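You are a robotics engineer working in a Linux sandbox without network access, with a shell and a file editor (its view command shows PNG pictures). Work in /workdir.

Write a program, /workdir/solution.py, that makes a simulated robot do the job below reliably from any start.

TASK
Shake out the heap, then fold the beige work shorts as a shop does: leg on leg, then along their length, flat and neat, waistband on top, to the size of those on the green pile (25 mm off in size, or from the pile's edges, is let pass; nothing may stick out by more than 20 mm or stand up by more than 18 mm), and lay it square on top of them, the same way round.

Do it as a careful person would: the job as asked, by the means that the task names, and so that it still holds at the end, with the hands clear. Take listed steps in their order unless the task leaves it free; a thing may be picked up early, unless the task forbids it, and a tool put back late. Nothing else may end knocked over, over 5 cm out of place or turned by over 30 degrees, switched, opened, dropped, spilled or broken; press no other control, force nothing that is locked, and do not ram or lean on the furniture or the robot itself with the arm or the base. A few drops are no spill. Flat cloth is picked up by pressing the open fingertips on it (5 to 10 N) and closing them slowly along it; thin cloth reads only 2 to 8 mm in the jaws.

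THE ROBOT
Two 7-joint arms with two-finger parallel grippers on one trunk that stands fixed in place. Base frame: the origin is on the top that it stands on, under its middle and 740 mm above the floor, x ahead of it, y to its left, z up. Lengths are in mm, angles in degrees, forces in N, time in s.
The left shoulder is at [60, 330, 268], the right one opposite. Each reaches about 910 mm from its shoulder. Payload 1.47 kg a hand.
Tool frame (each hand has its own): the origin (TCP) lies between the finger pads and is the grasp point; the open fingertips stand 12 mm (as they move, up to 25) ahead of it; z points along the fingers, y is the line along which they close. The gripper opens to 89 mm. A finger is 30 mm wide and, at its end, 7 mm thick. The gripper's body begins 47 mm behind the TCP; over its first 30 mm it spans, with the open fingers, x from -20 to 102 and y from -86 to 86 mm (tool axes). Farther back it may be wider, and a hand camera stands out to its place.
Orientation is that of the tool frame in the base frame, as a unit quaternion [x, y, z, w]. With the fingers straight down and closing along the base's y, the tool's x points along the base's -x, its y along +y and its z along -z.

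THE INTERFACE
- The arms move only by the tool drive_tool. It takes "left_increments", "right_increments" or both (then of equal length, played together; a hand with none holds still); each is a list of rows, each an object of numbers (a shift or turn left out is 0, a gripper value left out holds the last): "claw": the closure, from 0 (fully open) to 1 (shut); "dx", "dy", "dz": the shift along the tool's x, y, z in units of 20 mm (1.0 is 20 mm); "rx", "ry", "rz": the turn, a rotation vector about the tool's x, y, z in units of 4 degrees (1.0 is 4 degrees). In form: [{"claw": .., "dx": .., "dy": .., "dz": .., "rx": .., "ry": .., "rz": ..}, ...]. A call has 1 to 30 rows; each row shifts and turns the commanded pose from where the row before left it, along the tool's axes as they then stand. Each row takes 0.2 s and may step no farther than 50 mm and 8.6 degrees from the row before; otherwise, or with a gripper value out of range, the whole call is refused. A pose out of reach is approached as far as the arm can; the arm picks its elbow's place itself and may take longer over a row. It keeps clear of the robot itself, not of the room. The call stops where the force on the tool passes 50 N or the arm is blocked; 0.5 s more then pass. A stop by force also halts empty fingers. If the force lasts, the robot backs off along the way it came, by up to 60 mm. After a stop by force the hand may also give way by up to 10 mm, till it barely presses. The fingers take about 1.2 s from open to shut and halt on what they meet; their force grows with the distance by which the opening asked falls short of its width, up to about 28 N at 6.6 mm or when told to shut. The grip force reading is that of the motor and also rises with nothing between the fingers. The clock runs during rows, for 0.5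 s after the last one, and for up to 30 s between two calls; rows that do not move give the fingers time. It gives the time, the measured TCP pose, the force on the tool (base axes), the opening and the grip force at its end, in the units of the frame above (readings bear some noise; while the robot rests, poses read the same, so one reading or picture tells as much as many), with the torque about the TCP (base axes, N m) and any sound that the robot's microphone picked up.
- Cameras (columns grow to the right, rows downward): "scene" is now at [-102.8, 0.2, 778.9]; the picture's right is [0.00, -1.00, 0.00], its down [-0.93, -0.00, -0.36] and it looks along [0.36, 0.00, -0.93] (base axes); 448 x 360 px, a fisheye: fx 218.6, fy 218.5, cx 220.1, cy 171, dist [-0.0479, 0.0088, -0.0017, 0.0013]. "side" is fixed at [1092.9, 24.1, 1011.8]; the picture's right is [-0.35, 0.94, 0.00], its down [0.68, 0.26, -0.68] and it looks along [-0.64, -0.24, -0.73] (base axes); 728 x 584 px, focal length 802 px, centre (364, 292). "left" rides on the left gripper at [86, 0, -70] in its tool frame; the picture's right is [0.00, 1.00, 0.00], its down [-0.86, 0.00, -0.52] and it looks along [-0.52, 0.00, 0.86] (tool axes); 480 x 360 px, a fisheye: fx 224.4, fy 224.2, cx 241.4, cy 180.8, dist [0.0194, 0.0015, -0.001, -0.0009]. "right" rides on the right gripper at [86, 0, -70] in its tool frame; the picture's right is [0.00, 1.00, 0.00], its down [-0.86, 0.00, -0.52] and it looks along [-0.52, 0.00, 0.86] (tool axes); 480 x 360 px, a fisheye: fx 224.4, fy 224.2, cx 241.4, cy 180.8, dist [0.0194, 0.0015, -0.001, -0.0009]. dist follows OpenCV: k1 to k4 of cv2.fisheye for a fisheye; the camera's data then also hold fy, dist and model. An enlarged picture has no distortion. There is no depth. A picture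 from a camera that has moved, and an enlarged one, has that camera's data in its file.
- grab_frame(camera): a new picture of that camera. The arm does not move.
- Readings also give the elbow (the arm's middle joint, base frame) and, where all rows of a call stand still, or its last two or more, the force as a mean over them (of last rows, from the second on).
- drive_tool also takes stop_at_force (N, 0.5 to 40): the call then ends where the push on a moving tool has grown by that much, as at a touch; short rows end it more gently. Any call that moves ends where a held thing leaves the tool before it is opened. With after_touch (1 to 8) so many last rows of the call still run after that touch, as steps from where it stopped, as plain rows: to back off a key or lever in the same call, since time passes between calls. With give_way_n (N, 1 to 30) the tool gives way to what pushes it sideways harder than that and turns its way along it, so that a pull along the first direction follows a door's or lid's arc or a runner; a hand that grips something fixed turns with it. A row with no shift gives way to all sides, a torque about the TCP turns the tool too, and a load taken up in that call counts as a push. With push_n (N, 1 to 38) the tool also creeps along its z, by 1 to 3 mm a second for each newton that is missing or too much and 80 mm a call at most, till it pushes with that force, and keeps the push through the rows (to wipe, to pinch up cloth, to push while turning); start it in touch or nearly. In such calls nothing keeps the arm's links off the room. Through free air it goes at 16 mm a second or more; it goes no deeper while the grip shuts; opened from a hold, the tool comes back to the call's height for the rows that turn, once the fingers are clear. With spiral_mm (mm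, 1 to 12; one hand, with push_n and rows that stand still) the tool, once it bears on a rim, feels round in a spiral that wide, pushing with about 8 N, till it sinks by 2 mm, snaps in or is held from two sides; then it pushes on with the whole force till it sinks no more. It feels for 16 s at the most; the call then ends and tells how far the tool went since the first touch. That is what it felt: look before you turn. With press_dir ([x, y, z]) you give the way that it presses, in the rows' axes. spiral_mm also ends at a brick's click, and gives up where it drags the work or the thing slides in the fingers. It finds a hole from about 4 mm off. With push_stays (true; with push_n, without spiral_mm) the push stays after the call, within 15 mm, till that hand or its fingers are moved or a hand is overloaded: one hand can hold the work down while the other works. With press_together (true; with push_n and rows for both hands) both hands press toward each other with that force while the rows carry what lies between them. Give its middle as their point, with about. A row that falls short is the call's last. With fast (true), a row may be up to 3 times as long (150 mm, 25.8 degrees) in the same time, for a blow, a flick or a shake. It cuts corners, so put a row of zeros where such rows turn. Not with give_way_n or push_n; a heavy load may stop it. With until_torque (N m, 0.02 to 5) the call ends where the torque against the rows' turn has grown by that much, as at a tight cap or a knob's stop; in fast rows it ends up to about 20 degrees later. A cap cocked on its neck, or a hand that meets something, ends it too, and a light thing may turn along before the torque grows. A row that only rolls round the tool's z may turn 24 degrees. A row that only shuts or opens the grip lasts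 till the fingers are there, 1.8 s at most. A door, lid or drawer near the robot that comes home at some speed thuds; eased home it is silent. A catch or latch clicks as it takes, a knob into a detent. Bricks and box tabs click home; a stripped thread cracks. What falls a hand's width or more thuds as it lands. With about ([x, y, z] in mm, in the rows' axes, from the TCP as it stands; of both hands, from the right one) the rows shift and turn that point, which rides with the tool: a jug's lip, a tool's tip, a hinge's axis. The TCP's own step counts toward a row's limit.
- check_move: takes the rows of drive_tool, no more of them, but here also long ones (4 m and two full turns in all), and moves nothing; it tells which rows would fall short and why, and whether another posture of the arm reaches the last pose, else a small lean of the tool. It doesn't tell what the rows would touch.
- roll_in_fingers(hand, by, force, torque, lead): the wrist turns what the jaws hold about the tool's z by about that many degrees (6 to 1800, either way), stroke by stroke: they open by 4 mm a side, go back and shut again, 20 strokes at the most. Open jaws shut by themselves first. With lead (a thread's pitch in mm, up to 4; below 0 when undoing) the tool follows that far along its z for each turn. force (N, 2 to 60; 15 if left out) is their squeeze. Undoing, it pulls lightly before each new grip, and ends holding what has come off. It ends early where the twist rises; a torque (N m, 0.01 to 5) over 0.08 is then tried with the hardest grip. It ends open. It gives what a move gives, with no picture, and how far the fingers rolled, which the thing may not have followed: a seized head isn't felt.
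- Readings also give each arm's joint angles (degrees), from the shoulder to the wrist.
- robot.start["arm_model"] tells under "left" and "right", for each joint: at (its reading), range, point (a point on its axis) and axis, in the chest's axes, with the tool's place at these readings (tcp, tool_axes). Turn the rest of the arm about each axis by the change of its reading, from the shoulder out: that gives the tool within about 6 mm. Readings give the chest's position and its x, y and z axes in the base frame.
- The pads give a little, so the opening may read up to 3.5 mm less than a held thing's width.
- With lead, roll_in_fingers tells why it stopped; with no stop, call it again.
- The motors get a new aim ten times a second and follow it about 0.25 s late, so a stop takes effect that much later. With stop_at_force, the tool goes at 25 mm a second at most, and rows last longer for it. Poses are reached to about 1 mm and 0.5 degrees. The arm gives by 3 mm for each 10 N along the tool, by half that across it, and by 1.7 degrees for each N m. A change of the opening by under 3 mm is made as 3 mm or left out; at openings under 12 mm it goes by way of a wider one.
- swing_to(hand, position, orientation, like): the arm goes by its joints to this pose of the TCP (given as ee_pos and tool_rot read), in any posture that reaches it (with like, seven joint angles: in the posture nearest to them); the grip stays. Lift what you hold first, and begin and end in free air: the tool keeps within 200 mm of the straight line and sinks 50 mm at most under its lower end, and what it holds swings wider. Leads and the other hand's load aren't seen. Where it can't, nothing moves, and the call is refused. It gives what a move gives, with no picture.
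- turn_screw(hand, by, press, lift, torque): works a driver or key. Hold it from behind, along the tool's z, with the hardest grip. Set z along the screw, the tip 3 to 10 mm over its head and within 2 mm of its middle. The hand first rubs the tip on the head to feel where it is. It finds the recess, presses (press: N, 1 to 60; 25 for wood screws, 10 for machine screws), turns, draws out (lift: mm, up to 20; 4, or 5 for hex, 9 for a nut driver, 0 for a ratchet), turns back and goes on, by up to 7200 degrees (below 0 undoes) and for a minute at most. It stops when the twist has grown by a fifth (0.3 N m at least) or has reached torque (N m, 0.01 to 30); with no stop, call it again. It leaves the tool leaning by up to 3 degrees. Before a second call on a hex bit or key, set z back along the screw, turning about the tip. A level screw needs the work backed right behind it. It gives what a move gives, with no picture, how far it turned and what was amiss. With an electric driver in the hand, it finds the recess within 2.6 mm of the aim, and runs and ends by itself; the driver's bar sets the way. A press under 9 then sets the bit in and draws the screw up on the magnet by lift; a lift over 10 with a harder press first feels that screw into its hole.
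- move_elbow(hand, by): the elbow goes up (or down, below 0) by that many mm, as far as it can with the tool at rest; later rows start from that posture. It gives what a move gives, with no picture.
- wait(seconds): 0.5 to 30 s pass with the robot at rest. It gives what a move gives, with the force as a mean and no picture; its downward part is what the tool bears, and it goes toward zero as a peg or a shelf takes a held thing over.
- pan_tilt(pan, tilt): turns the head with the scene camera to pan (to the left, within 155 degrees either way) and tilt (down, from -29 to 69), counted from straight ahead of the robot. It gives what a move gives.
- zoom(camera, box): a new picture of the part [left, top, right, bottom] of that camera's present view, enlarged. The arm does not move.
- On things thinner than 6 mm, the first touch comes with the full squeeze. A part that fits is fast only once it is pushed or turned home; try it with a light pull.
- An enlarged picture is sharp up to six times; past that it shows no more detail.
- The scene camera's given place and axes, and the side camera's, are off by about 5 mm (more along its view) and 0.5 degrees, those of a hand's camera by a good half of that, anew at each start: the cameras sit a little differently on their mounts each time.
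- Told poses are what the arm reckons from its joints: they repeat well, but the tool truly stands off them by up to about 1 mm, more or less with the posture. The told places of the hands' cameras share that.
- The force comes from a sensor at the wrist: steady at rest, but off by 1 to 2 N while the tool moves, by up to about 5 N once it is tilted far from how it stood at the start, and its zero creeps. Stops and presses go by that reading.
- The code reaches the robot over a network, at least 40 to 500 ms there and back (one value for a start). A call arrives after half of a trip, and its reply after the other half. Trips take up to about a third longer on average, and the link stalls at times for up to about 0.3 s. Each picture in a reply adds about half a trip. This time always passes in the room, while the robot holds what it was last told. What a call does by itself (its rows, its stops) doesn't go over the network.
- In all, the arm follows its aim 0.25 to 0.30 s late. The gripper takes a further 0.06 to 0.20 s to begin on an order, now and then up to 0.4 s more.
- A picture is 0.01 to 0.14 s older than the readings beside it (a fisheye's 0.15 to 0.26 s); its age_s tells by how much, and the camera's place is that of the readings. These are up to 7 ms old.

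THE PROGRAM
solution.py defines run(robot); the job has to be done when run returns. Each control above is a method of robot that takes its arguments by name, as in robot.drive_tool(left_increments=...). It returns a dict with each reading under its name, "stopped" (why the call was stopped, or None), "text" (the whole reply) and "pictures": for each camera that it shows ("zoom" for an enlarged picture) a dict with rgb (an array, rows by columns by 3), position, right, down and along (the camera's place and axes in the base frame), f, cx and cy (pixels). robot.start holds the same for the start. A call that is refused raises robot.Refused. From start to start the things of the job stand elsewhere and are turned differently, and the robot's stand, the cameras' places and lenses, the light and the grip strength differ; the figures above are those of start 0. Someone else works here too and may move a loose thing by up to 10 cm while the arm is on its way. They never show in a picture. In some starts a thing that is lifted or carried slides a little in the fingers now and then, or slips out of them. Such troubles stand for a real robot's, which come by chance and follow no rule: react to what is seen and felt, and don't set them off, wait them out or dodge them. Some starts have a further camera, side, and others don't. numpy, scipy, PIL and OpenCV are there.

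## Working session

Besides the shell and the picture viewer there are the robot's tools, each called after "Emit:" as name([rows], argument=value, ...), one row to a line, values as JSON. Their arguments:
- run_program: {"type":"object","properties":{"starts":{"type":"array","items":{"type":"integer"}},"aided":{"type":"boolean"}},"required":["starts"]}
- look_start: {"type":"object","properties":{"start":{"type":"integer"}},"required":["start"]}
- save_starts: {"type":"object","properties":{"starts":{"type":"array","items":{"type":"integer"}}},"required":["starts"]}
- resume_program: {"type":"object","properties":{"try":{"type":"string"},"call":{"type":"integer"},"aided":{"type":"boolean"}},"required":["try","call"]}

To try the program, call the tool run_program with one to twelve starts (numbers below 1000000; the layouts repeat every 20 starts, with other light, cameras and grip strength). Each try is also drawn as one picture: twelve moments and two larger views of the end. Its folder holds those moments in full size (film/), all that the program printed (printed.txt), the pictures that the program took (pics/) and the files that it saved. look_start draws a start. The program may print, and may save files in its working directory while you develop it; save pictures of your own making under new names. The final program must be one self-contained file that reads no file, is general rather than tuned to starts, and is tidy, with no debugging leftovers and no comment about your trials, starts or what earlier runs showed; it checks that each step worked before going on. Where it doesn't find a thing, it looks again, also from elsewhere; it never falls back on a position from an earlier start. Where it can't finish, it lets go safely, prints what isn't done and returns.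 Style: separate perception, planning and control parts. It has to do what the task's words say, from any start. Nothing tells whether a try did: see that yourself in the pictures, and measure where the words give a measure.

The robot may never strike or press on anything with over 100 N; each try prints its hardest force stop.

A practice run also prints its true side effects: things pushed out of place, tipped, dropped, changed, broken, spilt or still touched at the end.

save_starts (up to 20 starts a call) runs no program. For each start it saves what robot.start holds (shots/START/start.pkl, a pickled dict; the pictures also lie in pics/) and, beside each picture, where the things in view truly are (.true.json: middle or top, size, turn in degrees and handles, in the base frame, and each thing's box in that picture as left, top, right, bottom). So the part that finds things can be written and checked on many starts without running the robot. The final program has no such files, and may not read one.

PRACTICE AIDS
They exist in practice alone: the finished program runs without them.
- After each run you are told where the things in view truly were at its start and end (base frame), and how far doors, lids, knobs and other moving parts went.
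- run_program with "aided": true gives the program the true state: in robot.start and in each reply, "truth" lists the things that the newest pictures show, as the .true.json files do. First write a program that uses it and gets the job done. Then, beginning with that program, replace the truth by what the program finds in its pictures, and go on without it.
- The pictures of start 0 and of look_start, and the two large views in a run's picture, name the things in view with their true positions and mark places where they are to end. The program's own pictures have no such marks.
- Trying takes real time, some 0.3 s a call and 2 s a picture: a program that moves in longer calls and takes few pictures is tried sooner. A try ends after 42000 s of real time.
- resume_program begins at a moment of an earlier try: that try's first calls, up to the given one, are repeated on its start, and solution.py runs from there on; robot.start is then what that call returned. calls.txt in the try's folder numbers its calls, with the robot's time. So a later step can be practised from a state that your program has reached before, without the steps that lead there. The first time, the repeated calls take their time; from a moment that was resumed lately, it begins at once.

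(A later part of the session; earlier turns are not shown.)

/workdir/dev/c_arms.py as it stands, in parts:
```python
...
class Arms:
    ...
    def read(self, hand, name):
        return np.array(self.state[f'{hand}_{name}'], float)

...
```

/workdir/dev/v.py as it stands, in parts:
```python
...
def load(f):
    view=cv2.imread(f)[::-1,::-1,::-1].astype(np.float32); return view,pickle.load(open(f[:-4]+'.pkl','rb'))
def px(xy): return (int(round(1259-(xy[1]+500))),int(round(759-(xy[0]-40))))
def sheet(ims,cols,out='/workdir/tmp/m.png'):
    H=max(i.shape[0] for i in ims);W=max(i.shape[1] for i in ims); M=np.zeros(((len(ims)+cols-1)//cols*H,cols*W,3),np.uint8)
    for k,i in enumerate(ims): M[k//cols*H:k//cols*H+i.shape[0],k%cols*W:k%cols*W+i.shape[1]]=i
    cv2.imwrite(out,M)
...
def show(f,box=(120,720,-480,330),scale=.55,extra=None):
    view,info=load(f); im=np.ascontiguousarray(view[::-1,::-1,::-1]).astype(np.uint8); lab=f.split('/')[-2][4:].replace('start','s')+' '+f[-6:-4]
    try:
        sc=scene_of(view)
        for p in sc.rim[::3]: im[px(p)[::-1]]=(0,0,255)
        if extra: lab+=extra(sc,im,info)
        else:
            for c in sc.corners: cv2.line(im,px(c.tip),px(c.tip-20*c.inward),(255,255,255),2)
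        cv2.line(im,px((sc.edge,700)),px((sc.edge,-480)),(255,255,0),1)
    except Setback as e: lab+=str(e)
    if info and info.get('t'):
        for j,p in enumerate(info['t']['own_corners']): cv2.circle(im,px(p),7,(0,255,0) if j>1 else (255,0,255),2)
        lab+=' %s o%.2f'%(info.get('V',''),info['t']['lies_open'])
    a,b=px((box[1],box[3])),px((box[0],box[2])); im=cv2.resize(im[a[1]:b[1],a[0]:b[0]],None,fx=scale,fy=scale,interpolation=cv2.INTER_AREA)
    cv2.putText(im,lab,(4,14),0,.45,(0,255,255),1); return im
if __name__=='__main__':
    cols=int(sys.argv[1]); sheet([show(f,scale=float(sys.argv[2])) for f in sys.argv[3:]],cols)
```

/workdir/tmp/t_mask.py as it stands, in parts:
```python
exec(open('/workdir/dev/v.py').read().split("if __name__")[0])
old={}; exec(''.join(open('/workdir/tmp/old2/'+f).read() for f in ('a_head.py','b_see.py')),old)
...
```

```bash
cd /workdir; for r in runs/0{14,15,16,17,31,33}_*; do f=$r/log.txt; [ -f $f ] || continue; grep -n -B2 -E 'SETBACK.*(has lost|left the tool)' $f | grep -E 't=' | sed -E 's/F\[[^]]*\]//g; s/\|.*//' | cut -c1-200 | sed "s|^|${r:5} |"; done | head -90
```

```text
015_start1 18-t=35.0 r=120 drive L[264, -143, 32, -135, 0, 0]  w0.0 g21 m128 R[500, -330, 450, 0, 0, 0]  w30.5 g0 m54 
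015_start1 19-t=36.2 r=147 drive L[264, -141, 36, -135, 0, 0]  w0.0 g20 m128 R[500, -330, 450, 0, 0, 0]  w30.5 g0 m54 
015_start15 37-t=73.5 r=595 drive L[331, 469, 400, 0, 0, 0]  w30.1 g0 m148 R[489, -284, 28, 79, 0, 0]  w0.0 g21 m150 
015_start15 38-t=74.7 r=611 drive L[331, 469, 400, 0, 0, 0]  w30.1 g0 m148 R[489, -284, 36, 79, 0, 0]  w0.0 g21 m150 
015_start17 49-t=105.0 r=824 drive L[330, 470, 400, 0, 0, 0]  w29.6 g0 m148 R[386, -316, 28, -30, 0, 0]  w0.0 g23 m74 
015_start17 50-t=106.1 r=833 drive L[330, 470, 400, 0, 0, 0]  w29.6 g0 m148 R[386, -316, 37, -30, 0, 0]  w0.0 g22 m75 
015_start19 38-t=75.7 r=630 drive L[403, 155, 30, -12, 0, 0]  w0.0 g21 m104 R[500, -330, 450, 0, 0, 0]  w29.9 g0 m55 
015_start19 39-t=76.8 r=646 drive L[403, 155, 38, -12, 0, 0]  w0.0 g20 m112 R[500, -330, 450, 0, 0, 0]  w29.9 g0 m54 
015_start4 27-t=60.1 r=554 drive L[330, 470, 400, 0, 0, 0]  w88.8 g0 m148 R[408, -304, 28, 24, 0, 0]  w0.0 g20 m87 
015_start4 28-t=61.4 r=577 drive L[330, 470, 400, 0, 0, 0]  w88.8 g0 m148 R[408, -304, 33, 24, 0, 0]  w0.0 g20 m87 
015_start4 40-t=83.5 r=686 drive L[417, 160, 30, -22, 0, 0]  w0.0 g22 m107 R[500, -330, 450, 0, 0, 0]  w30.0 g0 m54 
015_start4 41-t=85.6 r=705 drive L[418, 159, 38, -22, 0, 0]  w0.0 g22 m114 R[500, -330, 450, 0, 0, 0]  w30.0 g0 m54 
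016_start0 76-t=133.9 r=1061 swing L[422, -72, 672, -139, 42, -24]  w0.0 g19 m134 R[340, -324, 700, 0, 30, 0]  w80.0 g0 m59 stopped (left hand): the held thing left the tool; the commanded pose is now the measur
016_start0 91-t=154.7 r=1122 drive L[498, 53, 30, -63, 0, 0]  w0.0 g22 m158 R[340, -324, 700, 0, 30, 0]  w80.3 g0 m60 
016_start0 92-t=155.5 r=1129 drive L[498, 53, 37, -63, 0, 0]  w0.0 g22 m163 R[340, -324, 700, 0, 30, 0]  w80.3 g0 m60 
016_start0 118-t=198.2 r=1374 drive L[292, 210, 47, -156, -3, 2]  w0.0 g22 m85 R[341, -324, 700, 0, 30, 0]  w79.6 g0 m60 stopped in row 23 (left hand): the held thing left the tool; the commanded pose is now the
016_start7 52-t=78.3 r=616 drive L[562, -80, 199, -85, 0, 0]  w2.0 g28 m186 R[348, -349, 200, 146, 0, 0]  w1.6 g28 m50 
016_start7 53-t=83.9 r=663 drive L[431, 54, 532, 58, 9, -7]  w0.0 g22 m179 R[415, -227, 532, -53, 2, 1]  w1.6 g28 m105 stopped in row 26 (left hand): the held thing left the tool; the commanded pose is now the m
017_start0 58-t=109.9 r=1310 drive L[289, 208, 200, -154, 0, 0]  w1.2 g28 m170 R[506, 39, 199, 108, 0, 0]  w2.9 g24 m105 
017_start0 59-t=112.2 r=1338 drive L[321, 188, 284, -102, 1, -1]  w0.0 g19 m138 R[486, -6, 284, 108, 1, 1]  w2.9 g23 m105 stopped in row 8 (left hand): the held thing left the tool; the commanded pose is now the
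017_start0 98-t=172.4 r=1642 drive L[368, 134, 39, -84, 0, 0]  w1.2 g28 m106 R[250, -335, 850, 0, 70, 0]  w80.0 g0 m48 
017_start0 99-t=174.9 r=1661 drive L[393, 27, 401, -84, 0, 0]  w0.8 g28 m157 R[250, -335, 850, 0, 70, 0]  w80.0 g0 m48 
017_start0 114-t=195.8 r=1740 drive L[330, 470, 400, 0, 0, 0]  w30.0 g0 m130 R[481, -223, 38, 25, 0, 0]  w1.2 g28 m105 
017_start0 115-t=198.4 r=1761 drive L[330, 470, 400, 0, 0, 0]  w30.0 g0 m130 R[450, -152, 399, 25, 0, 0]  w0.8 g28 m105 
017_start11 97-t=201.7 r=1800 drive L[677, 144, 180, -110, 7, -2]  w2.3 g23 m231 R[677, -223, 178, 110, 6, 1]  w0.0 g18 m105 stopped in row 19 (right hand): the held thing left the tool; the commanded pose is now
017_start12 38-t=71.3 r=729 drive L[289, 209, 45, -157, -3, 2]  w2.0 g28 m86 R[473, 27, 28, 92, 0, 0]  w0.0 g22 m88 
017_start12 39-t=72.3 r=745 drive L[289, 209, 45, -157, -4, 1]  w2.0 g28 m86 R[472, 26, 32, 92, 0, 0]  w0.0 g23 m88 
017_start15 54-t=123.9 r=1287 drive L[292, 208, 200, -157, 0, 0]  w1.6 g28 m174 R[478, 13, 200, 81, 0, 0]  w5.1 g18 m105 
017_start15 55-t=127.3 r=1327 drive L[339, 176, 332, -74, 2, -1]  w1.6 g28 m105 R[458, -46, 332, 92, 2, 1]  w0.0 g0 m105 stopped in row 12 (right hand): the held thing left the tool; the commanded pose is now the
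017_start19 54-t=125.2 r=1334 drive L[289, 197, 43, -157, -2, 1]  w1.6 g28 m85 R[494, 9, 28, 93, 0, 0]  w0.0 g22 m86 
017_start19 55-t=126.4 r=1352 drive L[289, 197, 43, -157, -2, 1]  w1.6 g28 m85 R[493, 8, 33, 93, 0, 0]  w0.0 g23 m86 
017_start19 128-t=287.7 r=2332 drive L[291, 198, 42, -157, -2, 1]  w0.0 g23 m88 R[251, -334, 850, 0, 70, 0]  w80.3 g0 m50 
017_start2 38-t=77.4 r=833 drive L[289, 210, 46, -157, -4, 2]  w1.9 g28 m86 R[462, 27, 29, 102, 0, 0]  w0.0 g23 m71 
017_start2 39-t=78.5 r=855 drive L[289, 210, 45, -157, -4, 2]  w1.9 g28 m86 R[462, 26, 34, 102, 0, 0]  w0.0 g23 m71 
017_start2 74-t=141.0 r=1148 drive L[430, 82, 28, -79, 0, 0]  w0.0 g22 m134 R[251, -334, 849, 0, 70, 0]  w79.6 g0 m50 
017_start2 75-t=142.0 r=1161 drive L[430, 83, 33, -79, 0, 0]  w0.0 g22 m136 R[252, -334, 849, 0, 70, 0]  w79.6 g0 m50 
017_start5 40-t=66.8 r=715 drive L[290, 206, 200, -154, 0, 0]  w1.7 g28 m168 R[508, 37, 200, 123, 0, 0]  w2.9 g28 m105 
017_start5 41-t=69.2 r=745 drive L[328, 181, 306, -88, 2, -1]  w0.0 g23 m114 R[482, -18, 306, 119, 1, 1]  w2.9 g28 m105 stopped in row 9 (left hand): the held thing left the tool; the commanded pose is now the m
017_start8 68-t=143.8 r=1245 drive L[244, 104, 33, -113, 0, 0]  w5.3 g27 m104 R[228, -204, 27, 124, -11, -8]  w0.0 g20 m77 
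017_start8 69-t=144.8 r=1258 drive L[242, 106, 38, -113, 0, 0]  w4.8 g28 m112 R[227, -205, 33, 124, -11, -8]  w0.0 g20 m77 
031_start12 59-t=122.6 r=2449 drive L[189, 200, 14, -107, -18, 21]  w48.0 g11 m50 R[220, -179, 41, 110, -9, -9]  w39.6 g0 m102  
031_start12 60-t=124.2 r=2477 drive L[205, 179, 72, -107, -18, 21]  w40.0 g0 m84 R[230, -169, 109, 110, -9, -9]  w39.6 g0 m105 stopped in row 4 (left hand): the held thing left the tool; the commanded pose is now
031_start2 70-t=145.2 r=2673 wait L[474, -250, 699, -158, 45, -63]  w1.6 g25 m112 R[250, -336, 850, 0, 70, 0]  w40.0 g0 m48  
031_start2 71-t=150.5 r=2762 drive L[290, 207, 45, -158, -4, 2]  w0.0 g15 m86 R[250, -335, 850, 0, 70, 0]  w40.0 g0 m48 stopped in row 22 (left hand): the held thing left the tool; the commanded pose is now the 
031_start2 166-t=335.4 r=5449 drive L[330, 470, 400, 0, 0, 0]  w80.0 g0 m149 R[394, -219, 399, 154, 0, 0]  w1.6 g28 m47  
031_start2 167-t=338.3 r=5487 drive L[330, 470, 400, 0, 0, 0]  w80.0 g0 m149 R[399, -165, 534, 95, 14, 12]  w0.0 g23 m67 stopped in row 11 (right hand): the held thing left the tool; the commanded pose is now th
033_start35 99-t=168.4 r=2272 drive L[329, 470, 400, 0, 0, 0]  w80.1 g0 m151 R[347, -156, 400, 116, 0, 0]  w1.5 g28 m86  
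033_start35 100-t=170.9 r=2311 drive L[329, 470, 400, 0, 0, 0]  w80.1 g0 m151 R[386, -112, 617, 154, 22, 20]  w0.0 g22 m58 stopped in row 9 (right hand): the held thing left the tool; the commanded pose is now th
033_start55 20-t=34.3 r=325 drive L[319, -149, 400, 83, 0, 0]  w0.0 g0 m107 R[250, -335, 850, 0, 70, 0]  w79.9 g0 m49  
033_start55 22-t=34.9 r=342 swing L[319, -150, 401, 83, 0, 0]  w0.0 g0 m107 R[250, -335, 850, 0, 70, 0]  w79.9 g0 m49 stopped (left hand): the held thing left the tool; the commanded pose is now the measured one 
```

```bash
cd /workdir; cat runs/033_start55/printed.txt | head -30; grep -n -B3 -A12 'blocked' runs/033_start33/log.txt | cut -c1-330 | head -40; grep -n -B16 -A8 'SETBACK stopped in row 18' runs/033_start21/log.txt | cut -c1-330
```

```text
4-t=7.8 r=8 drive L[330, 470, 400, 0, 0, 0] F[ 0.1 -0.3 -0.2] w88.8 g0 m149 R[335, -100, 490, 0, 15, 0] F[-0.1  0.2  0. ] w80.0 g0 m-9  | [-5, -33, -15, 117, -8, 95, -18] [62, -25, -9, 100, -16, 95, 50] gap 371
5-VIEW 1 survey t=8 -[ 291 -251] w15 a116 B[ 339 -319] w10 a93 -[ 460 -389] w1 a121 -[ 554 -302] w17 a122 -[ 544 -170] w11 a117 -[ 498 -140] w3 a100 A[ 308 -173] w1 a131
6-   own [[479, -246, 1], [430, -146, 1], [315, -173, 4], [349, -313, 3]] neck [377.0, -194.0, 1.0] open 0.19 top 111.0 corners [[547, -173, 10], [378, -137, 10], [292, -255, 10], [454, -384, 1]]
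7:t=11.3 r=20 swing L[330, 469, 400, 0, 0, 0] F[ 0.1 -0.1  0.1] w88.8 g0 m149 R[367, -157, 552, -3, 17, 9] F[-0.2  0.2 -0.2] w80.0 g0 m-16 stopped (right hand): the arm was blocked (forearm on something outside); the commanded pose is now  | [-5, -33, -15, 117, -8, 95, -18] [44, -27, -8, 93, -6, 94, 37] gap 443
8:SETBACK stopped (right hand): the arm was blocked (forearm on something outside); the commanded pose is now the measured one
9-t=12.8 r=21 swing L[330, 470, 400, 0, 0, 0] F[ 0.1 -0.1  0. ] w88.8 g0 m149 R[335, -100, 489, 0, 15, 0] F[0.  0.3 0.1] w80.0 g0 m51  | [-5, -33, -15, 117, -8, 95, -18] [9, -29, 24, 101, 4, 93, 32] gap 371
10-t=13.8 r=23 drive L[330, 470, 400, 0, 0, 0] F[0. 0. 0.] w88.8 g0 m149 R[335, -100, 489, 0, 15, 0] F[-0.2  0.2  0.1] w80.0 g0 m51  | [-5, -33, -15, 117, -8, 95, -18] [9, -29, 24, 101, 4, 93, 32] gap 371
11-VIEW 2 survey t=14 B[ 338 -319] w6 a92 -[ 461 -390] w2 a126 -[ 554 -303] w16 a122 -[ 543 -171] w12 a119 -[ 496 -141] w3 a100 A[ 307 -174] w0 a130 -[ 291 -252] w9 a117
12-   own [[479, -246, 1], [430, -146, 1], [315, -173, 4], [349, -313, 3]] neck [377.0, -194.0, 1.0] open 0.19 top 111.0 corners [[547, -173, 10], [378, -137, 10], [292, -255, 10], [454, -384, 1]]
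13-t=17.5 r=34 swing L[330, 469, 400, 0, 0, 0] F[ 0.  -0.1 -0.1] w88.8 g0 m149 R[250, -336, 851, 0, 70, 0] F[ 0.3 -0.1 -0.2] w80.0 g0 m49  | [-5, -33, -15, 117, -8, 95, -18] [-8, -41, -1, 68, 8, 83, -5] gap 436
14-t=18.7 r=35 swing L[391, 416, 490, 0, 15, 0] F[-0.1  0.  -0.2] w88.8 g0 m150 R[250, -335, 850, 0, 70, 0] F[-0.2  0.3  0.2] w80.0 g0 m48  | [-6, -31, -7, 106, 0, 90, -13] [-8, -41, -1, 68, 8, 83, -5] gap 436
15-t=19.9 r=36 drive L[390, 416, 490, 0, 15, 0] F[-0.1  0.  -0.4] w80.0 g0 m150 R[250, -335, 850, 0, 70, 0] F[-0.3  0.3  0.2] w80.0 g0 m49  | [-6, -31, -7, 106, 0, 90, -13] [-8, -41, -1, 68, 8, 83, -5] gap 436
16-pile [363.4 267.5] 4.5 [ -0.6  -0.9 276.2 304.3]
17-first right [ 347.8 -313.3] 120.88908399471819 30.88908399471825 35.0 31.000000000005677
18-t=23.1 r=44 swing L[331, 469, 401, 0, 0, 0] F[-0.2  0.1 -0.1] w80.0 g0 m151 R[250, -335, 850, 0, 70, 0] F[-0.2  0.3  0.1] w80.0 g0 m49  | [-15, -32, -8, 117, -4, 94, -22] [-8, -41, -1, 68, 8, 83, -5] gap 436
19-t=26.7 r=48 swing L[331, 469, 401, 0, 0, 0] F[-0.2  0.   0. ] w80.0 g0 m151 R[348, -314, 180, 121, 0, 0] F[-0.4  0.4  0.1] w80.0 g0 m97  | [-15, -32, -8, 117, -4, 94, -22] [-19, -36, 21, 155, 14, 60, -130] gap 415
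20-t=27.9 r=49 drive L[331, 469, 401, 0, 0, 0] F[-0.2  0.   0. ] w80.0 g0 m151 R[348, -314, 180, 121, 0, 0] F[-0.1  0.5  0.3] w70.0 g0 m96  | [-15, -32, -8, 117, -4, 94, -22] [-19, -36, 21, 155, 14, 60, -130] gap 415
202-t=387.2 r=5627 drive L[480, 35, 200, -97, 0, 0] F[ 0.7 -0.4 -1.6] w2.8 g25 m138 R[382, -345, 199, 154, 0, 0] F[-0.5  1.  -1. ] w2.0 g24 m47  | [32, 10, 3, 110, -1, 60, -62] [-18, -28, 14, 148, 8, 60, -163] gap 178
203-t=389.6 r=5654 drive L[419, 145, 559, -110, 5, -3] F[ 1.2 -0.8 -2.3] w2.8 g25 m136 R[417, -176, 561, 110, 4, 2] F[-0.3  0.9 -0.5] w2.0 g24 m63  | [28, -2, 0, 62, 0, 114, -82] [-20, -4, 39, 63, 3, 116, -89] gap 78
204-t=398.3 r=5732 drive L[419, 344, 559, -110, 5, -3] F[ 0.8 -3.6 -1.6] w2.8 g24 m133 R[418, -175, 561, 110, 4, 2] F[ 0.   3.  -1.1] w2.0 g24 m63  | [17, -11, -17, 72, 0, 114, -110] [-20, -4, 39, 63, 4, 116, -90] gap 277
205-span 514.6564804821066
206-SETBACK the hands do not hold the ends of the waistband
207-t=399.9 r=5744 drive L[418, 345, 559, -110, 5, -3] F[ 0.6 -0.4  0.1] w40.0 g0 m133 R[418, -176, 560, 110, 4, 2] F[-0.3 -0.3 -2.2] w2.0 g24 m63  | [17, -11, -17, 72, 0, 114, -110] [-20, -4, 39, 63, 3, 116, -90] gap 278
208-trail right 100
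209-t=402.5 r=5761 swing L[331, 470, 400, 0, 0, 0] F[ 0.7 -0.4 -0.4] w40.0 g0 m149 R[418, -176, 560, 110, 4, 2] F[-0.5 -0.3 -2.2] w2.0 g24 m63  | [-5, -33, -14, 117, -8, 95, -18] [-20, -4, 39, 63, 3, 116, -90] gap 440
210-t=403.5 r=5767 drive L[331, 470, 400, 0, 0, 0] F[ 0.6 -0.3 -0.3] w40.0 g0 m149 R[416, -130, 561, 110, 6, 3] F[-0.5 -0.1 -2.3] w2.0 g24 m70  | [-5, -33, -14, 117, -8, 95, -18] [-16, -3, 43, 63, 2, 112, -83] gap 398
211-make_room right -154.98791000755364 39.072540215471804
212-t=405.6 r=5784 swing L[331, 470, 400, 0, 0, 0] F[ 0.7 -0.2 -0.1] w40.0 g0 m149 R[417, -130, 562, 110, 6, 3] F[-0.6 -0.4 -2. ] w2.0 g24 m70  | [-5, -33, -14, 117, -8, 95, -18] [-16, -2, 43, 62, 2, 112, -83] gap 399
213-t=410.2 r=5818 drive L[331, 470, 400, 0, 0, 0] F[ 0.4 -0.1 -0.3] w40.0 g0 m149 R[408, -91, 720, 2, 33, 30] F[ 0.2 -0.5 -3. ] w2.0 g24 m81  | [-5, -33, -14, 117, -8, 95, -18] [-26, -18, 32, 62, 33, 92, 19] gap 450
214-t=411.7 r=5830 drive L[331, 470, 400, 0, 0, 0] F[ 0.6 -0.5 -0.2] w40.0 g0 m149 R[407, -92, 720, 2, 32, 30] F[-0.2 -0.4 -2.2] w2.0 g24 m81  | [-5, -33, -14, 117, -8, 95, -18] [-26, -17, 32, 62, 33, 92, 19] gap 451
215-t=413.9 r=5849 drive L[331, 470, 400, 0, 0, 0] F[ 0.6 -0.1 -0.4] w40.0 g0 m149 R[442, 188, 700, 2, 38, 51] F[ 0.  -1.  -1.7] w2.0 g24 m66  | [-5, -33, -14, 117, -8, 95, -18] [-73, -19, 105, 61, 34, 50, 37] gap 252
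216-t=414.9 r=5856 wait L[331, 470, 400, 0, 0, 0] F[ 0.6 -0.2 -0.4] w40.0 g0 m149 R[442, 188, 700, 2, 38, 51] F[-0.2 -0.6 -2.2] w2.0 g24 m66  | [-5, -33, -14, 117, -8, 95, -18] [-73, -19, 105, 60, 34, 51, 37] gap 250
217-t=419.8 r=5896 drive L[331, 470, 400, 0, 0, 0] F[ 0.6 -0.3 -0.2] w40.0 g0 m149 R[402, -211, 191, 2, 1, 0] F[-0.7  0.4 -0.9] w2.0 g24 m-126 stopped in row 18 (right hand): the arm was blocked (forearm on something outside); the commanded po | [-5, -33, -14, 117, -8, 95, -18] [-90, 44, 118, 140, -41, 70, 51] gap 510
218:SETBACK stopped in row 18 (right hand): the arm was blocked (forearm on something outside); the commanded pose is now the measured one
219-trail right 100
220-t=422.1 r=5915 drive L[331, 470, 400, 0, 0, 0] F[ 0.5 -0.3 -0.2] w40.0 g0 m149 R[411, -146, 400, 2, 0, 0] F[-0.2  0.8 -1.3] w2.0 g24 m-45  | [-5, -33, -14, 117, -8, 95, -18] [-77, 31, 127, 102, -25, 97, 49] gap 435
221-make_room right -157.9952276502895 14.405988791530376
222-REFUSED swing_to right [ 411. -146.  400.] [-60. -42.  55. 101.  34. 103.  -7.] swing_to was refused: it found no way there; nothing moved
223-SETBACK the right arm has no room for its move
224-t=424.5 r=5932 drive L[331, 470, 400, 0, 0, 0] F[ 0.6 -0.3 -0.3] w40.0 g0 m149 R[411, -146, 400, 2, 0, 0] F[-0.7  0.5 -0.1] w40.0 g0 m-46  | [-5, -33, -14, 117, -8, 95, -18] [-77, 32, 127, 102, -25, 97, 49] gap 434
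225-t=427.7 r=5936 swing L[331, 470, 400, 0, 0, 0] F[ 0.6 -0.3 -0.2] w40.0 g0 m149 R[335, -101, 490, 0, 15, 0] F[-0.5  0.1 -0.4] w40.0 g0 m30  | [-5, -33, -14, 117, -8, 95, -18] [22, -27, 16, 101, -2, 92, 37] gap 371
226-t=429.3 r=5938 drive L[331, 470, 400, 0, 0, 0] F[ 0.6 -0.2 -0.3] w40.0 g0 m149 R[336, -101, 490, 0, 15, 0] F[-0.2  0.3 -0.9] w80.0 g0 m31  | [-5, -33, -14, 117, -8, 95, -18] [22, -27, 16, 101, -2, 92, 37] gap 372
```

```bash
cd /workdir; head -4 runs/033_start33/log.txt | cut -c1-330; for r in runs/033_*; do sed -n 3p $r/log.txt | sed -E 's/F\[[^]]*\]//g' | cut -c1-230; done; ls shots | head -30; cat dev/mock.py; cat tmp/k5.py
```

```text
VARY direct
t=3.2 r=4 swing L[329, 470, 400, 0, 0, 0] F[ 0.  -0.1  0.1] w88.8 g0 m149 R[380, -516, 364, -180, 0, 0] F[0. 0. 0.] w88.8 g0 m-132  | [-5, -33, -15, 117, -8, 95, -18] [-65, -24, 27, 115, 10, 87, 140] gap 427
t=6.6 r=7 swing L[330, 470, 400, 0, 0, 0] F[ 0.2 -0.1  0. ] w88.8 g0 m149 R[335, -100, 490, 0, 15, 0] F[0.1 0.5 0.1] w88.8 g0 m-10  | [-5, -33, -15, 117, -8, 95, -18] [62, -25, -9, 100, -16, 95, 50] gap 371
t=7.8 r=8 drive L[330, 470, 400, 0, 0, 0] F[ 0.1 -0.3 -0.2] w88.8 g0 m149 R[335, -100, 490, 0, 15, 0] F[-0.1  0.2  0. ] w80.0 g0 m-9  | [-5, -33, -15, 117, -8, 95, -18] [62, -25, -9, 100, -16, 95, 50] gap 371
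t=6.1 r=6 swing L[330, 470, 400, 0, 0, 0]  w88.8 g0 m149 R[335, -99, 490, 0, 15, 0]  w88.8 g0 m52  | [-5, -33, -15, 117, -8, 95, -18] [9, -29, 24, 101, 4, 93, 32] gap 370
t=6.3 r=6 swing L[330, 470, 400, 0, 0, 0]  w88.8 g0 m147 R[335, -100, 490, 0, 15, 0]  w88.8 g0 m4  | [7, -35, -22, 117, -12, 96, -12] [45, -25, 2, 101, -10, 94, 45] gap 391
t=6.5 r=7 swing L[330, 469, 400, 0, 0, 0]  w88.8 g0 m149 R[335, -99, 490, 0, 15, 0]  w88.8 g0 m33  | [-4, -33, -15, 117, -8, 95, -18] [21, -27, 17, 101, -1, 93, 37] gap 371
t=6.1 r=6 swing L[330, 470, 400, 0, 0, 0]  w88.8 g0 m149 R[335, -100, 491, 0, 15, 0]  w88.8 g0 m4  | [-5, -33, -15, 117, -8, 95, -18] [45, -25, 2, 101, -10, 94, 45] gap 371
t=6.4 r=7 swing L[330, 470, 400, 0, 0, 0]  w88.7 g0 m147 R[335, -100, 490, 0, 15, 0]  w88.7 g0 m-9  | [7, -35, -22, 117, -12, 96, -13] [62, -25, -9, 100, -16, 95, 51] gap 391
t=6.6 r=7 swing L[330, 470, 400, 0, 0, 0]  w88.8 g0 m149 R[335, -100, 490, 0, 15, 0]  w88.8 g0 m-10  | [-5, -33, -15, 117, -8, 95, -18] [62, -25, -9, 100, -16, 95, 50] gap 371
t=6.5 r=6 swing L[330, 470, 400, 0, 0, 0]  w88.8 g0 m149 R[335, -100, 490, 0, 15, 0]  w88.8 g0 m51  | [-5, -33, -15, 117, -8, 95, -18] [9, -29, 24, 101, 3, 93, 32] gap 371
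t=6.8 r=7 swing L[330, 470, 400, 0, 0, 0]  w88.7 g0 m145 R[335, -100, 490, 0, 15, 0]  w88.7 g0 m-9  | [17, -38, -28, 117, -17, 98, -8] [62, -25, -9, 100, -16, 95, 50] gap 392
t=6.4 r=6 swing L[330, 470, 400, 0, 0, 0]  w88.8 g0 m151 R[335, -100, 490, 0, 15, 0]  w88.8 g0 m4  | [-16, -32, -8, 118, -4, 94, -23] [45, -25, 2, 101, -10, 94, 45] gap 352
t=6.5 r=6 swing L[330, 470, 400, 0, 0, 0]  w88.7 g0 m149 R[335, -99, 490, 0, 15, 0]  w88.7 g0 m-10  | [-4, -33, -15, 117, -8, 95, -18] [62, -26, -9, 101, -16, 95, 51] gap 373
t=6.6 r=7 swing L[330, 470, 400, 0, 0, 0]  w88.8 g0 m149 R[334, -100, 490, 0, 15, 0]  w88.8 g0 m33  | [-5, -33, -14, 117, -8, 95, -18] [20, -27, 18, 101, -1, 92, 37] gap 370
t=6.2 r=6 swing L[330, 470, 400, 0, 0, 0]  w88.8 g0 m147 R[335, -100, 490, 0, 15, 0]  w88.8 g0 m18  | [7, -35, -22, 117, -12, 96, -13] [32, -25, 10, 101, -6, 93, 41] gap 391
0
1
10
11
12
13
14
15
16
17
18
19
2
3
4
5
6
7
8
9
import sys,pickle,copy,types
src=''.join(open('/workdir/dev/'+f).read() for f in ('a_head.py','b_see.py','c_arms.py','d_job.py')); exec(src)
np.set_printoptions(precision=0,suppress=True,linewidth=220)
S=pickle.load(open('/workdir/shots/3/start.pkl','rb'))
log=lambda *a:(print("   ",*a) if a[0] in ("make_room","refused","pair_room") else None); brief=note=peek=lambda *a:None
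class Mock:
    class Refused(Exception): pass
    def __init__(s):
        s.ch={h:Chain(h,S) for h in HANDS}; s.q={h:s.ch[h].best_posture([PARK[h]])[0] for h in HANDS}; s.start=dict(S); s.start.update(s.rep()); s.reset()
    def reset(s): s.worst={h:(999,None) for h in HANDS}; s.miss=(0,None); s.gap=(999,None)
    def rep(s,st=None):
        r=dict(stopped=st,clock=0)
        for h in HANDS:
            t,R,_,_=s.ch[h].forward(s.q[h]); r.update({h+'_ee_pos':t,h+'_tool_rot':Rot.from_matrix(R).as_quat(),h+'_joint angles':s.q[h],h+'_width':4.5,h+'_grasp_force':28,h+'_contact_force':[0,0,0]})
        return r
    def note(s):
        b={h:s.ch[h].body(s.q[h]) for h in HANDS}; T=[s.ch[h].forward(s.q[h])[0].round().tolist() for h in HANDS]
        g=min(cdist(b['left'][0],b['right'][0]).min()-100,cdist(b['left'][1],b['right'][0]).min()-55,cdist(b['left'][0],b['right'][1]).min()-55,cdist(b['left'][1],b['right'][1]).min()-15)
        if g<s.gap[0]: s.gap=(round(g),T)
        for h,t in zip(HANDS,T):
            r=s.ch[h].room(s.q[h])
            if r<s.worst[h][0]: s.worst[h]=(round(r),t,s.q[h].round().astype(int).tolist())
    def swing_to(s,hand,position,orientation,like):
        if hand in s.job.arms.holding: print('    swing holding',hand,np.round(position),(np.array(like)-s.q[hand]).round())
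        s.q[hand]=np.array(like); s.note(); return s.rep()
    def wait(s,**k): return s.rep()
    def zoom(s,**k): return s.rep()
    def grab_frame(s,**k): return s.rep()
    def drive_tool(s,**k):
        cur={h:list(s.ch[h].forward(s.q[h])[:2]) for h in HANDS}; hs=[h for h in HANDS if h+'_increments' in k]
        for i in range(len(k[hs[0]+'_increments'])):
            for h in hs:
                r=k[h+'_increments'][i]; d=np.array([r.get(n,0) for n in ('dx','dy','dz')])*20; w=np.array([r.get(n,0) for n in ('rx','ry','rz')])*4
                f=3 if k.get('fast') else 1; assert np.linalg.norm(d)<=50*f and np.linalg.norm(w)<=8.6*f,(d,w)
                cur[h][0]=cur[h][0]+cur[h][1]@d; cur[h][1]=cur[h][1]@Rot.from_rotvec(w,degrees=True).as_matrix()
                s.q[h],m=s.ch[h].solve(s.q[h],pose_of(cur[h][0],Rot.from_matrix(cur[h][1]).as_quat(),0),12)
                if m>s.miss[0]: s.miss=(round(m),h,cur[h][0].round().tolist())
            s.note()
            if 'stop_at_force' in k and len(hs)==1 and cur['left'][0][1]-cur['right'][0][1]>(345 if cur['left'][0][2]>450 else 200) and cur['left'][0][2]>300: return s.rep('as was asked')
        return s.rep()
    def report(s,tag): print(tag,'L',s.worst['left'] if s.worst['left'][0]<25 else s.worst['left'][0],'R',s.worst['right'] if s.worst['right'][0]<25 else s.worst['right'][0],'gap',s.gap if s.gap[0]<30 else s.gap[0],'miss',s.miss if s.miss[0]>1 else 0); s.reset()
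def fake_scene(poly,E):
    m=np.zeros(GRID.shape[:2],np.uint8); cv2.fillPoly(m,[(np.array(poly)-ORIGIN)[:,::-1].astype(np.int32)],1); m=(m>0)&(GRID[...,0]<E+10)
    return types.SimpleNamespace(cloth=m,rim=outline(m),edge=E)

def corner(tip,inw,band=1):
    c=Corner.__new__(Corner); Spot.__init__(c,np.array(tip,float),heading(inw)); c.band=band*left_of(c.inward); c.stitches=12; c.angle=93; return c
def make(E,po,ang):
    r=Mock(); j=Job(r); r.job=j; j.edge=E; j.confirm=lambda g:None
    F=Frame(np.array(po,float),ang); rim=np.array([F.place(a,b) for a in (0,270) for b in (0,300)])
    j.pile=types.SimpleNamespace(frame=F,points=rim,rim=rim,extent=F.extent(rim)); return r,j
def attempt(r,tag,f):
    try: f()
    except Setback as e: tag+=' SETBACK %s'%e
    r.report(tag)
def goto(j,hand,place): j.park(other(hand)); j.arms.begin(hand,[viewpoint(place)])
exec(open('/workdir/dev/mock.py').read())
L=pickle.load(open('/workdir/tmp/lays.pkl','rb'))
def scn(cs,mean): return types.SimpleNamespace(corners=cs,points=np.array([mean],float))
for k in map(int,sys.argv[2:]):
    E,po,ang,B,inw=L[k]; print('==',k,L[k]); FETCH=sys.argv[1]; LEAN_COST=1 if FETCH=='direct' else 3
    r,j=make(E,po,ang); a=j.arms; j.pile.beyond=lambda xy:100
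    attempt(r,'look',lambda:(goto(j,'right',LOOKOUTS[0]),goto(j,'left',j.pile.points.mean(0))))
    attempt(r,'first',lambda:j.take_one_end(scn([corner(B-11*heading(inw),inw)],B+130*heading(inw+10))))
    if j.anchor is None:
        t=list(j.ends.values())[0]; print('  fetched to',t); goto(j,'right',LOOKOUTS[0])
        attempt(r,'first2',lambda:j.take_one_end(scn([corner(t,-70)],B)))
    h=j.anchor; H=a.pose(h); print('  ',h,H,a.read(h,'joint angles'))
    goto(j,other(h),LOOKOUTS[0]); A=corner((310,-50),-30,-1)
    attempt(r,'second',lambda:j.take_other_end(scn([A],[450,-50])))
    goto(j,'right',LOOKOUTS[0]); e=j.ends; c=(e['left'][1]+e['right'][1])/2; x=e['left'][0]-10
    half=[(0,186),(130,240),(440,285),(466,20),(277,0)]
    sc=fake_scene([(x+p,c+q) for p,q in half]+[(x+p,c-q) for p,q in half[::-1]],E); sc.corners=[corner((x,c-186),33),corner((x,c+186),-33,-1)]
    lay=Lay(sc,e); print('   flat',lay.is_flat(),x,c,lay.hips)
    hv=fake_scene([(x+p,c+q) for p,q in half]+[(x,c)],E)
    j.find_pile=lambda g:goto(j,'left',g.mean(0)); j.look=lambda h,pl,kind:(goto(j,h,pl[0]),(hv,0))[1]
    pk=types.SimpleNamespace(points=j.pile.points,thick_spot=lambda n:Spot(j.pile.frame.place(0,140),j.pile.frame.axes[0]))
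```

```bash
cd /workdir; ls runs/033_start33/film | head -30; ls shots/13/pics; python3 - <<'E'
import cv2,glob
a=cv2.imread('runs/033_start33/film.png'); print(a.shape)
cv2.imwrite('tmp/m.png',a)
E
```

```text
00_0s.png
01_19s.png
02_45s.png
03_63s.png
04_87s.png
05_109s.png
06_123s.png
07_151s.png
08_180s.png
09_215s.png
10_256s.png
11_286s.png
000_left.json
000_left.png
000_left.true.json
000_right.json
000_right.png
000_right.true.json
000_scene.json
000_scene.png
000_scene.true.json
000_side.json
000_side.png
000_side.true.json
(1000, 1280, 3)
```

View /workdir/tmp/m.png

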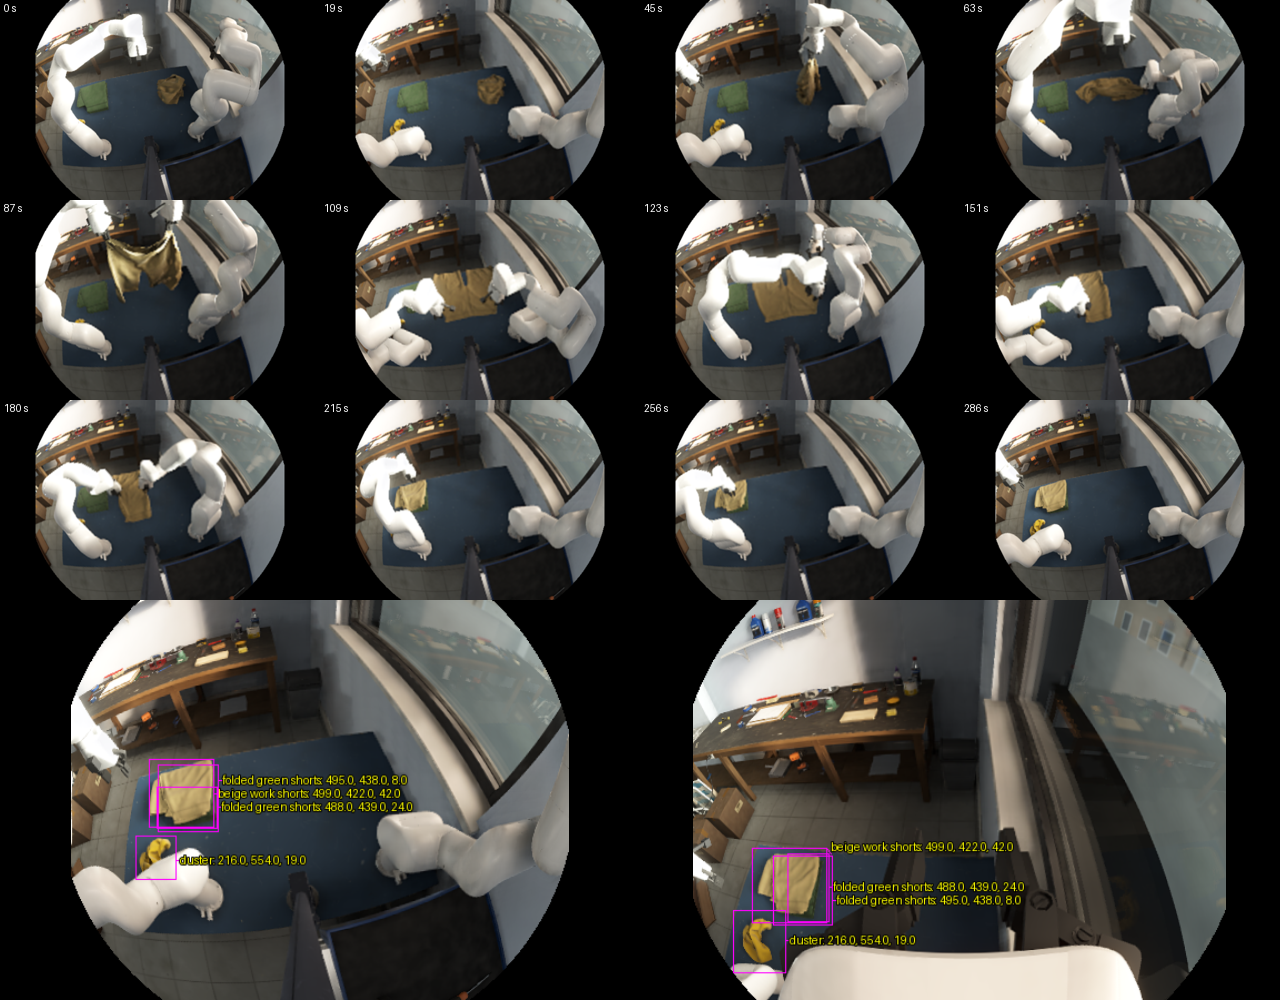

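```bash
cd /workdir; cat > tmp/crop.py <<'E'
import sys; A=sys.argv[1:]; exec(open('/workdir/dev/v.py').read().split("if __name__")[0])
cols,scale=int(A[0]),float(A[1]); box=list(map(int,A[2].split(',')))
ims=[]
for f in A[3:]:
    v,i=load(f); im=np.ascontiguousarray(v[::-1,::-1,::-1]).astype(np.uint8)
    a,b=px((box[1],box[3])),px((box[0],box[2])); im=cv2.resize(im[a[1]:b[1],a[0]:b[0]],None,fx=scale,fy=scale,interpolation=cv2.INTER_CUBIC)
    if i and i.get('t'):
        for j,p in enumerate(i['t']['own_corners']):
            q=((np.array(px(p))-a)*scale).astype(int); cv2.circle(im,tuple(map(int,q)),3,(0,255,0) if j>1 else (255,0,255),1)
    cv2.putText(im,f.split('/')[-2]+f[-6:-4],(4,14),0,.45,(0,255,255),1); ims.append(im)
sheet(ims,cols)
E
python3 tmp/crop.py 2 1.5 160,640,-330,290 runs/033_start29/view04.png runs/033_start29/view08.png runs/033_start38/view09.png runs/033_start23/view07.png
```

```text
(no output)
```

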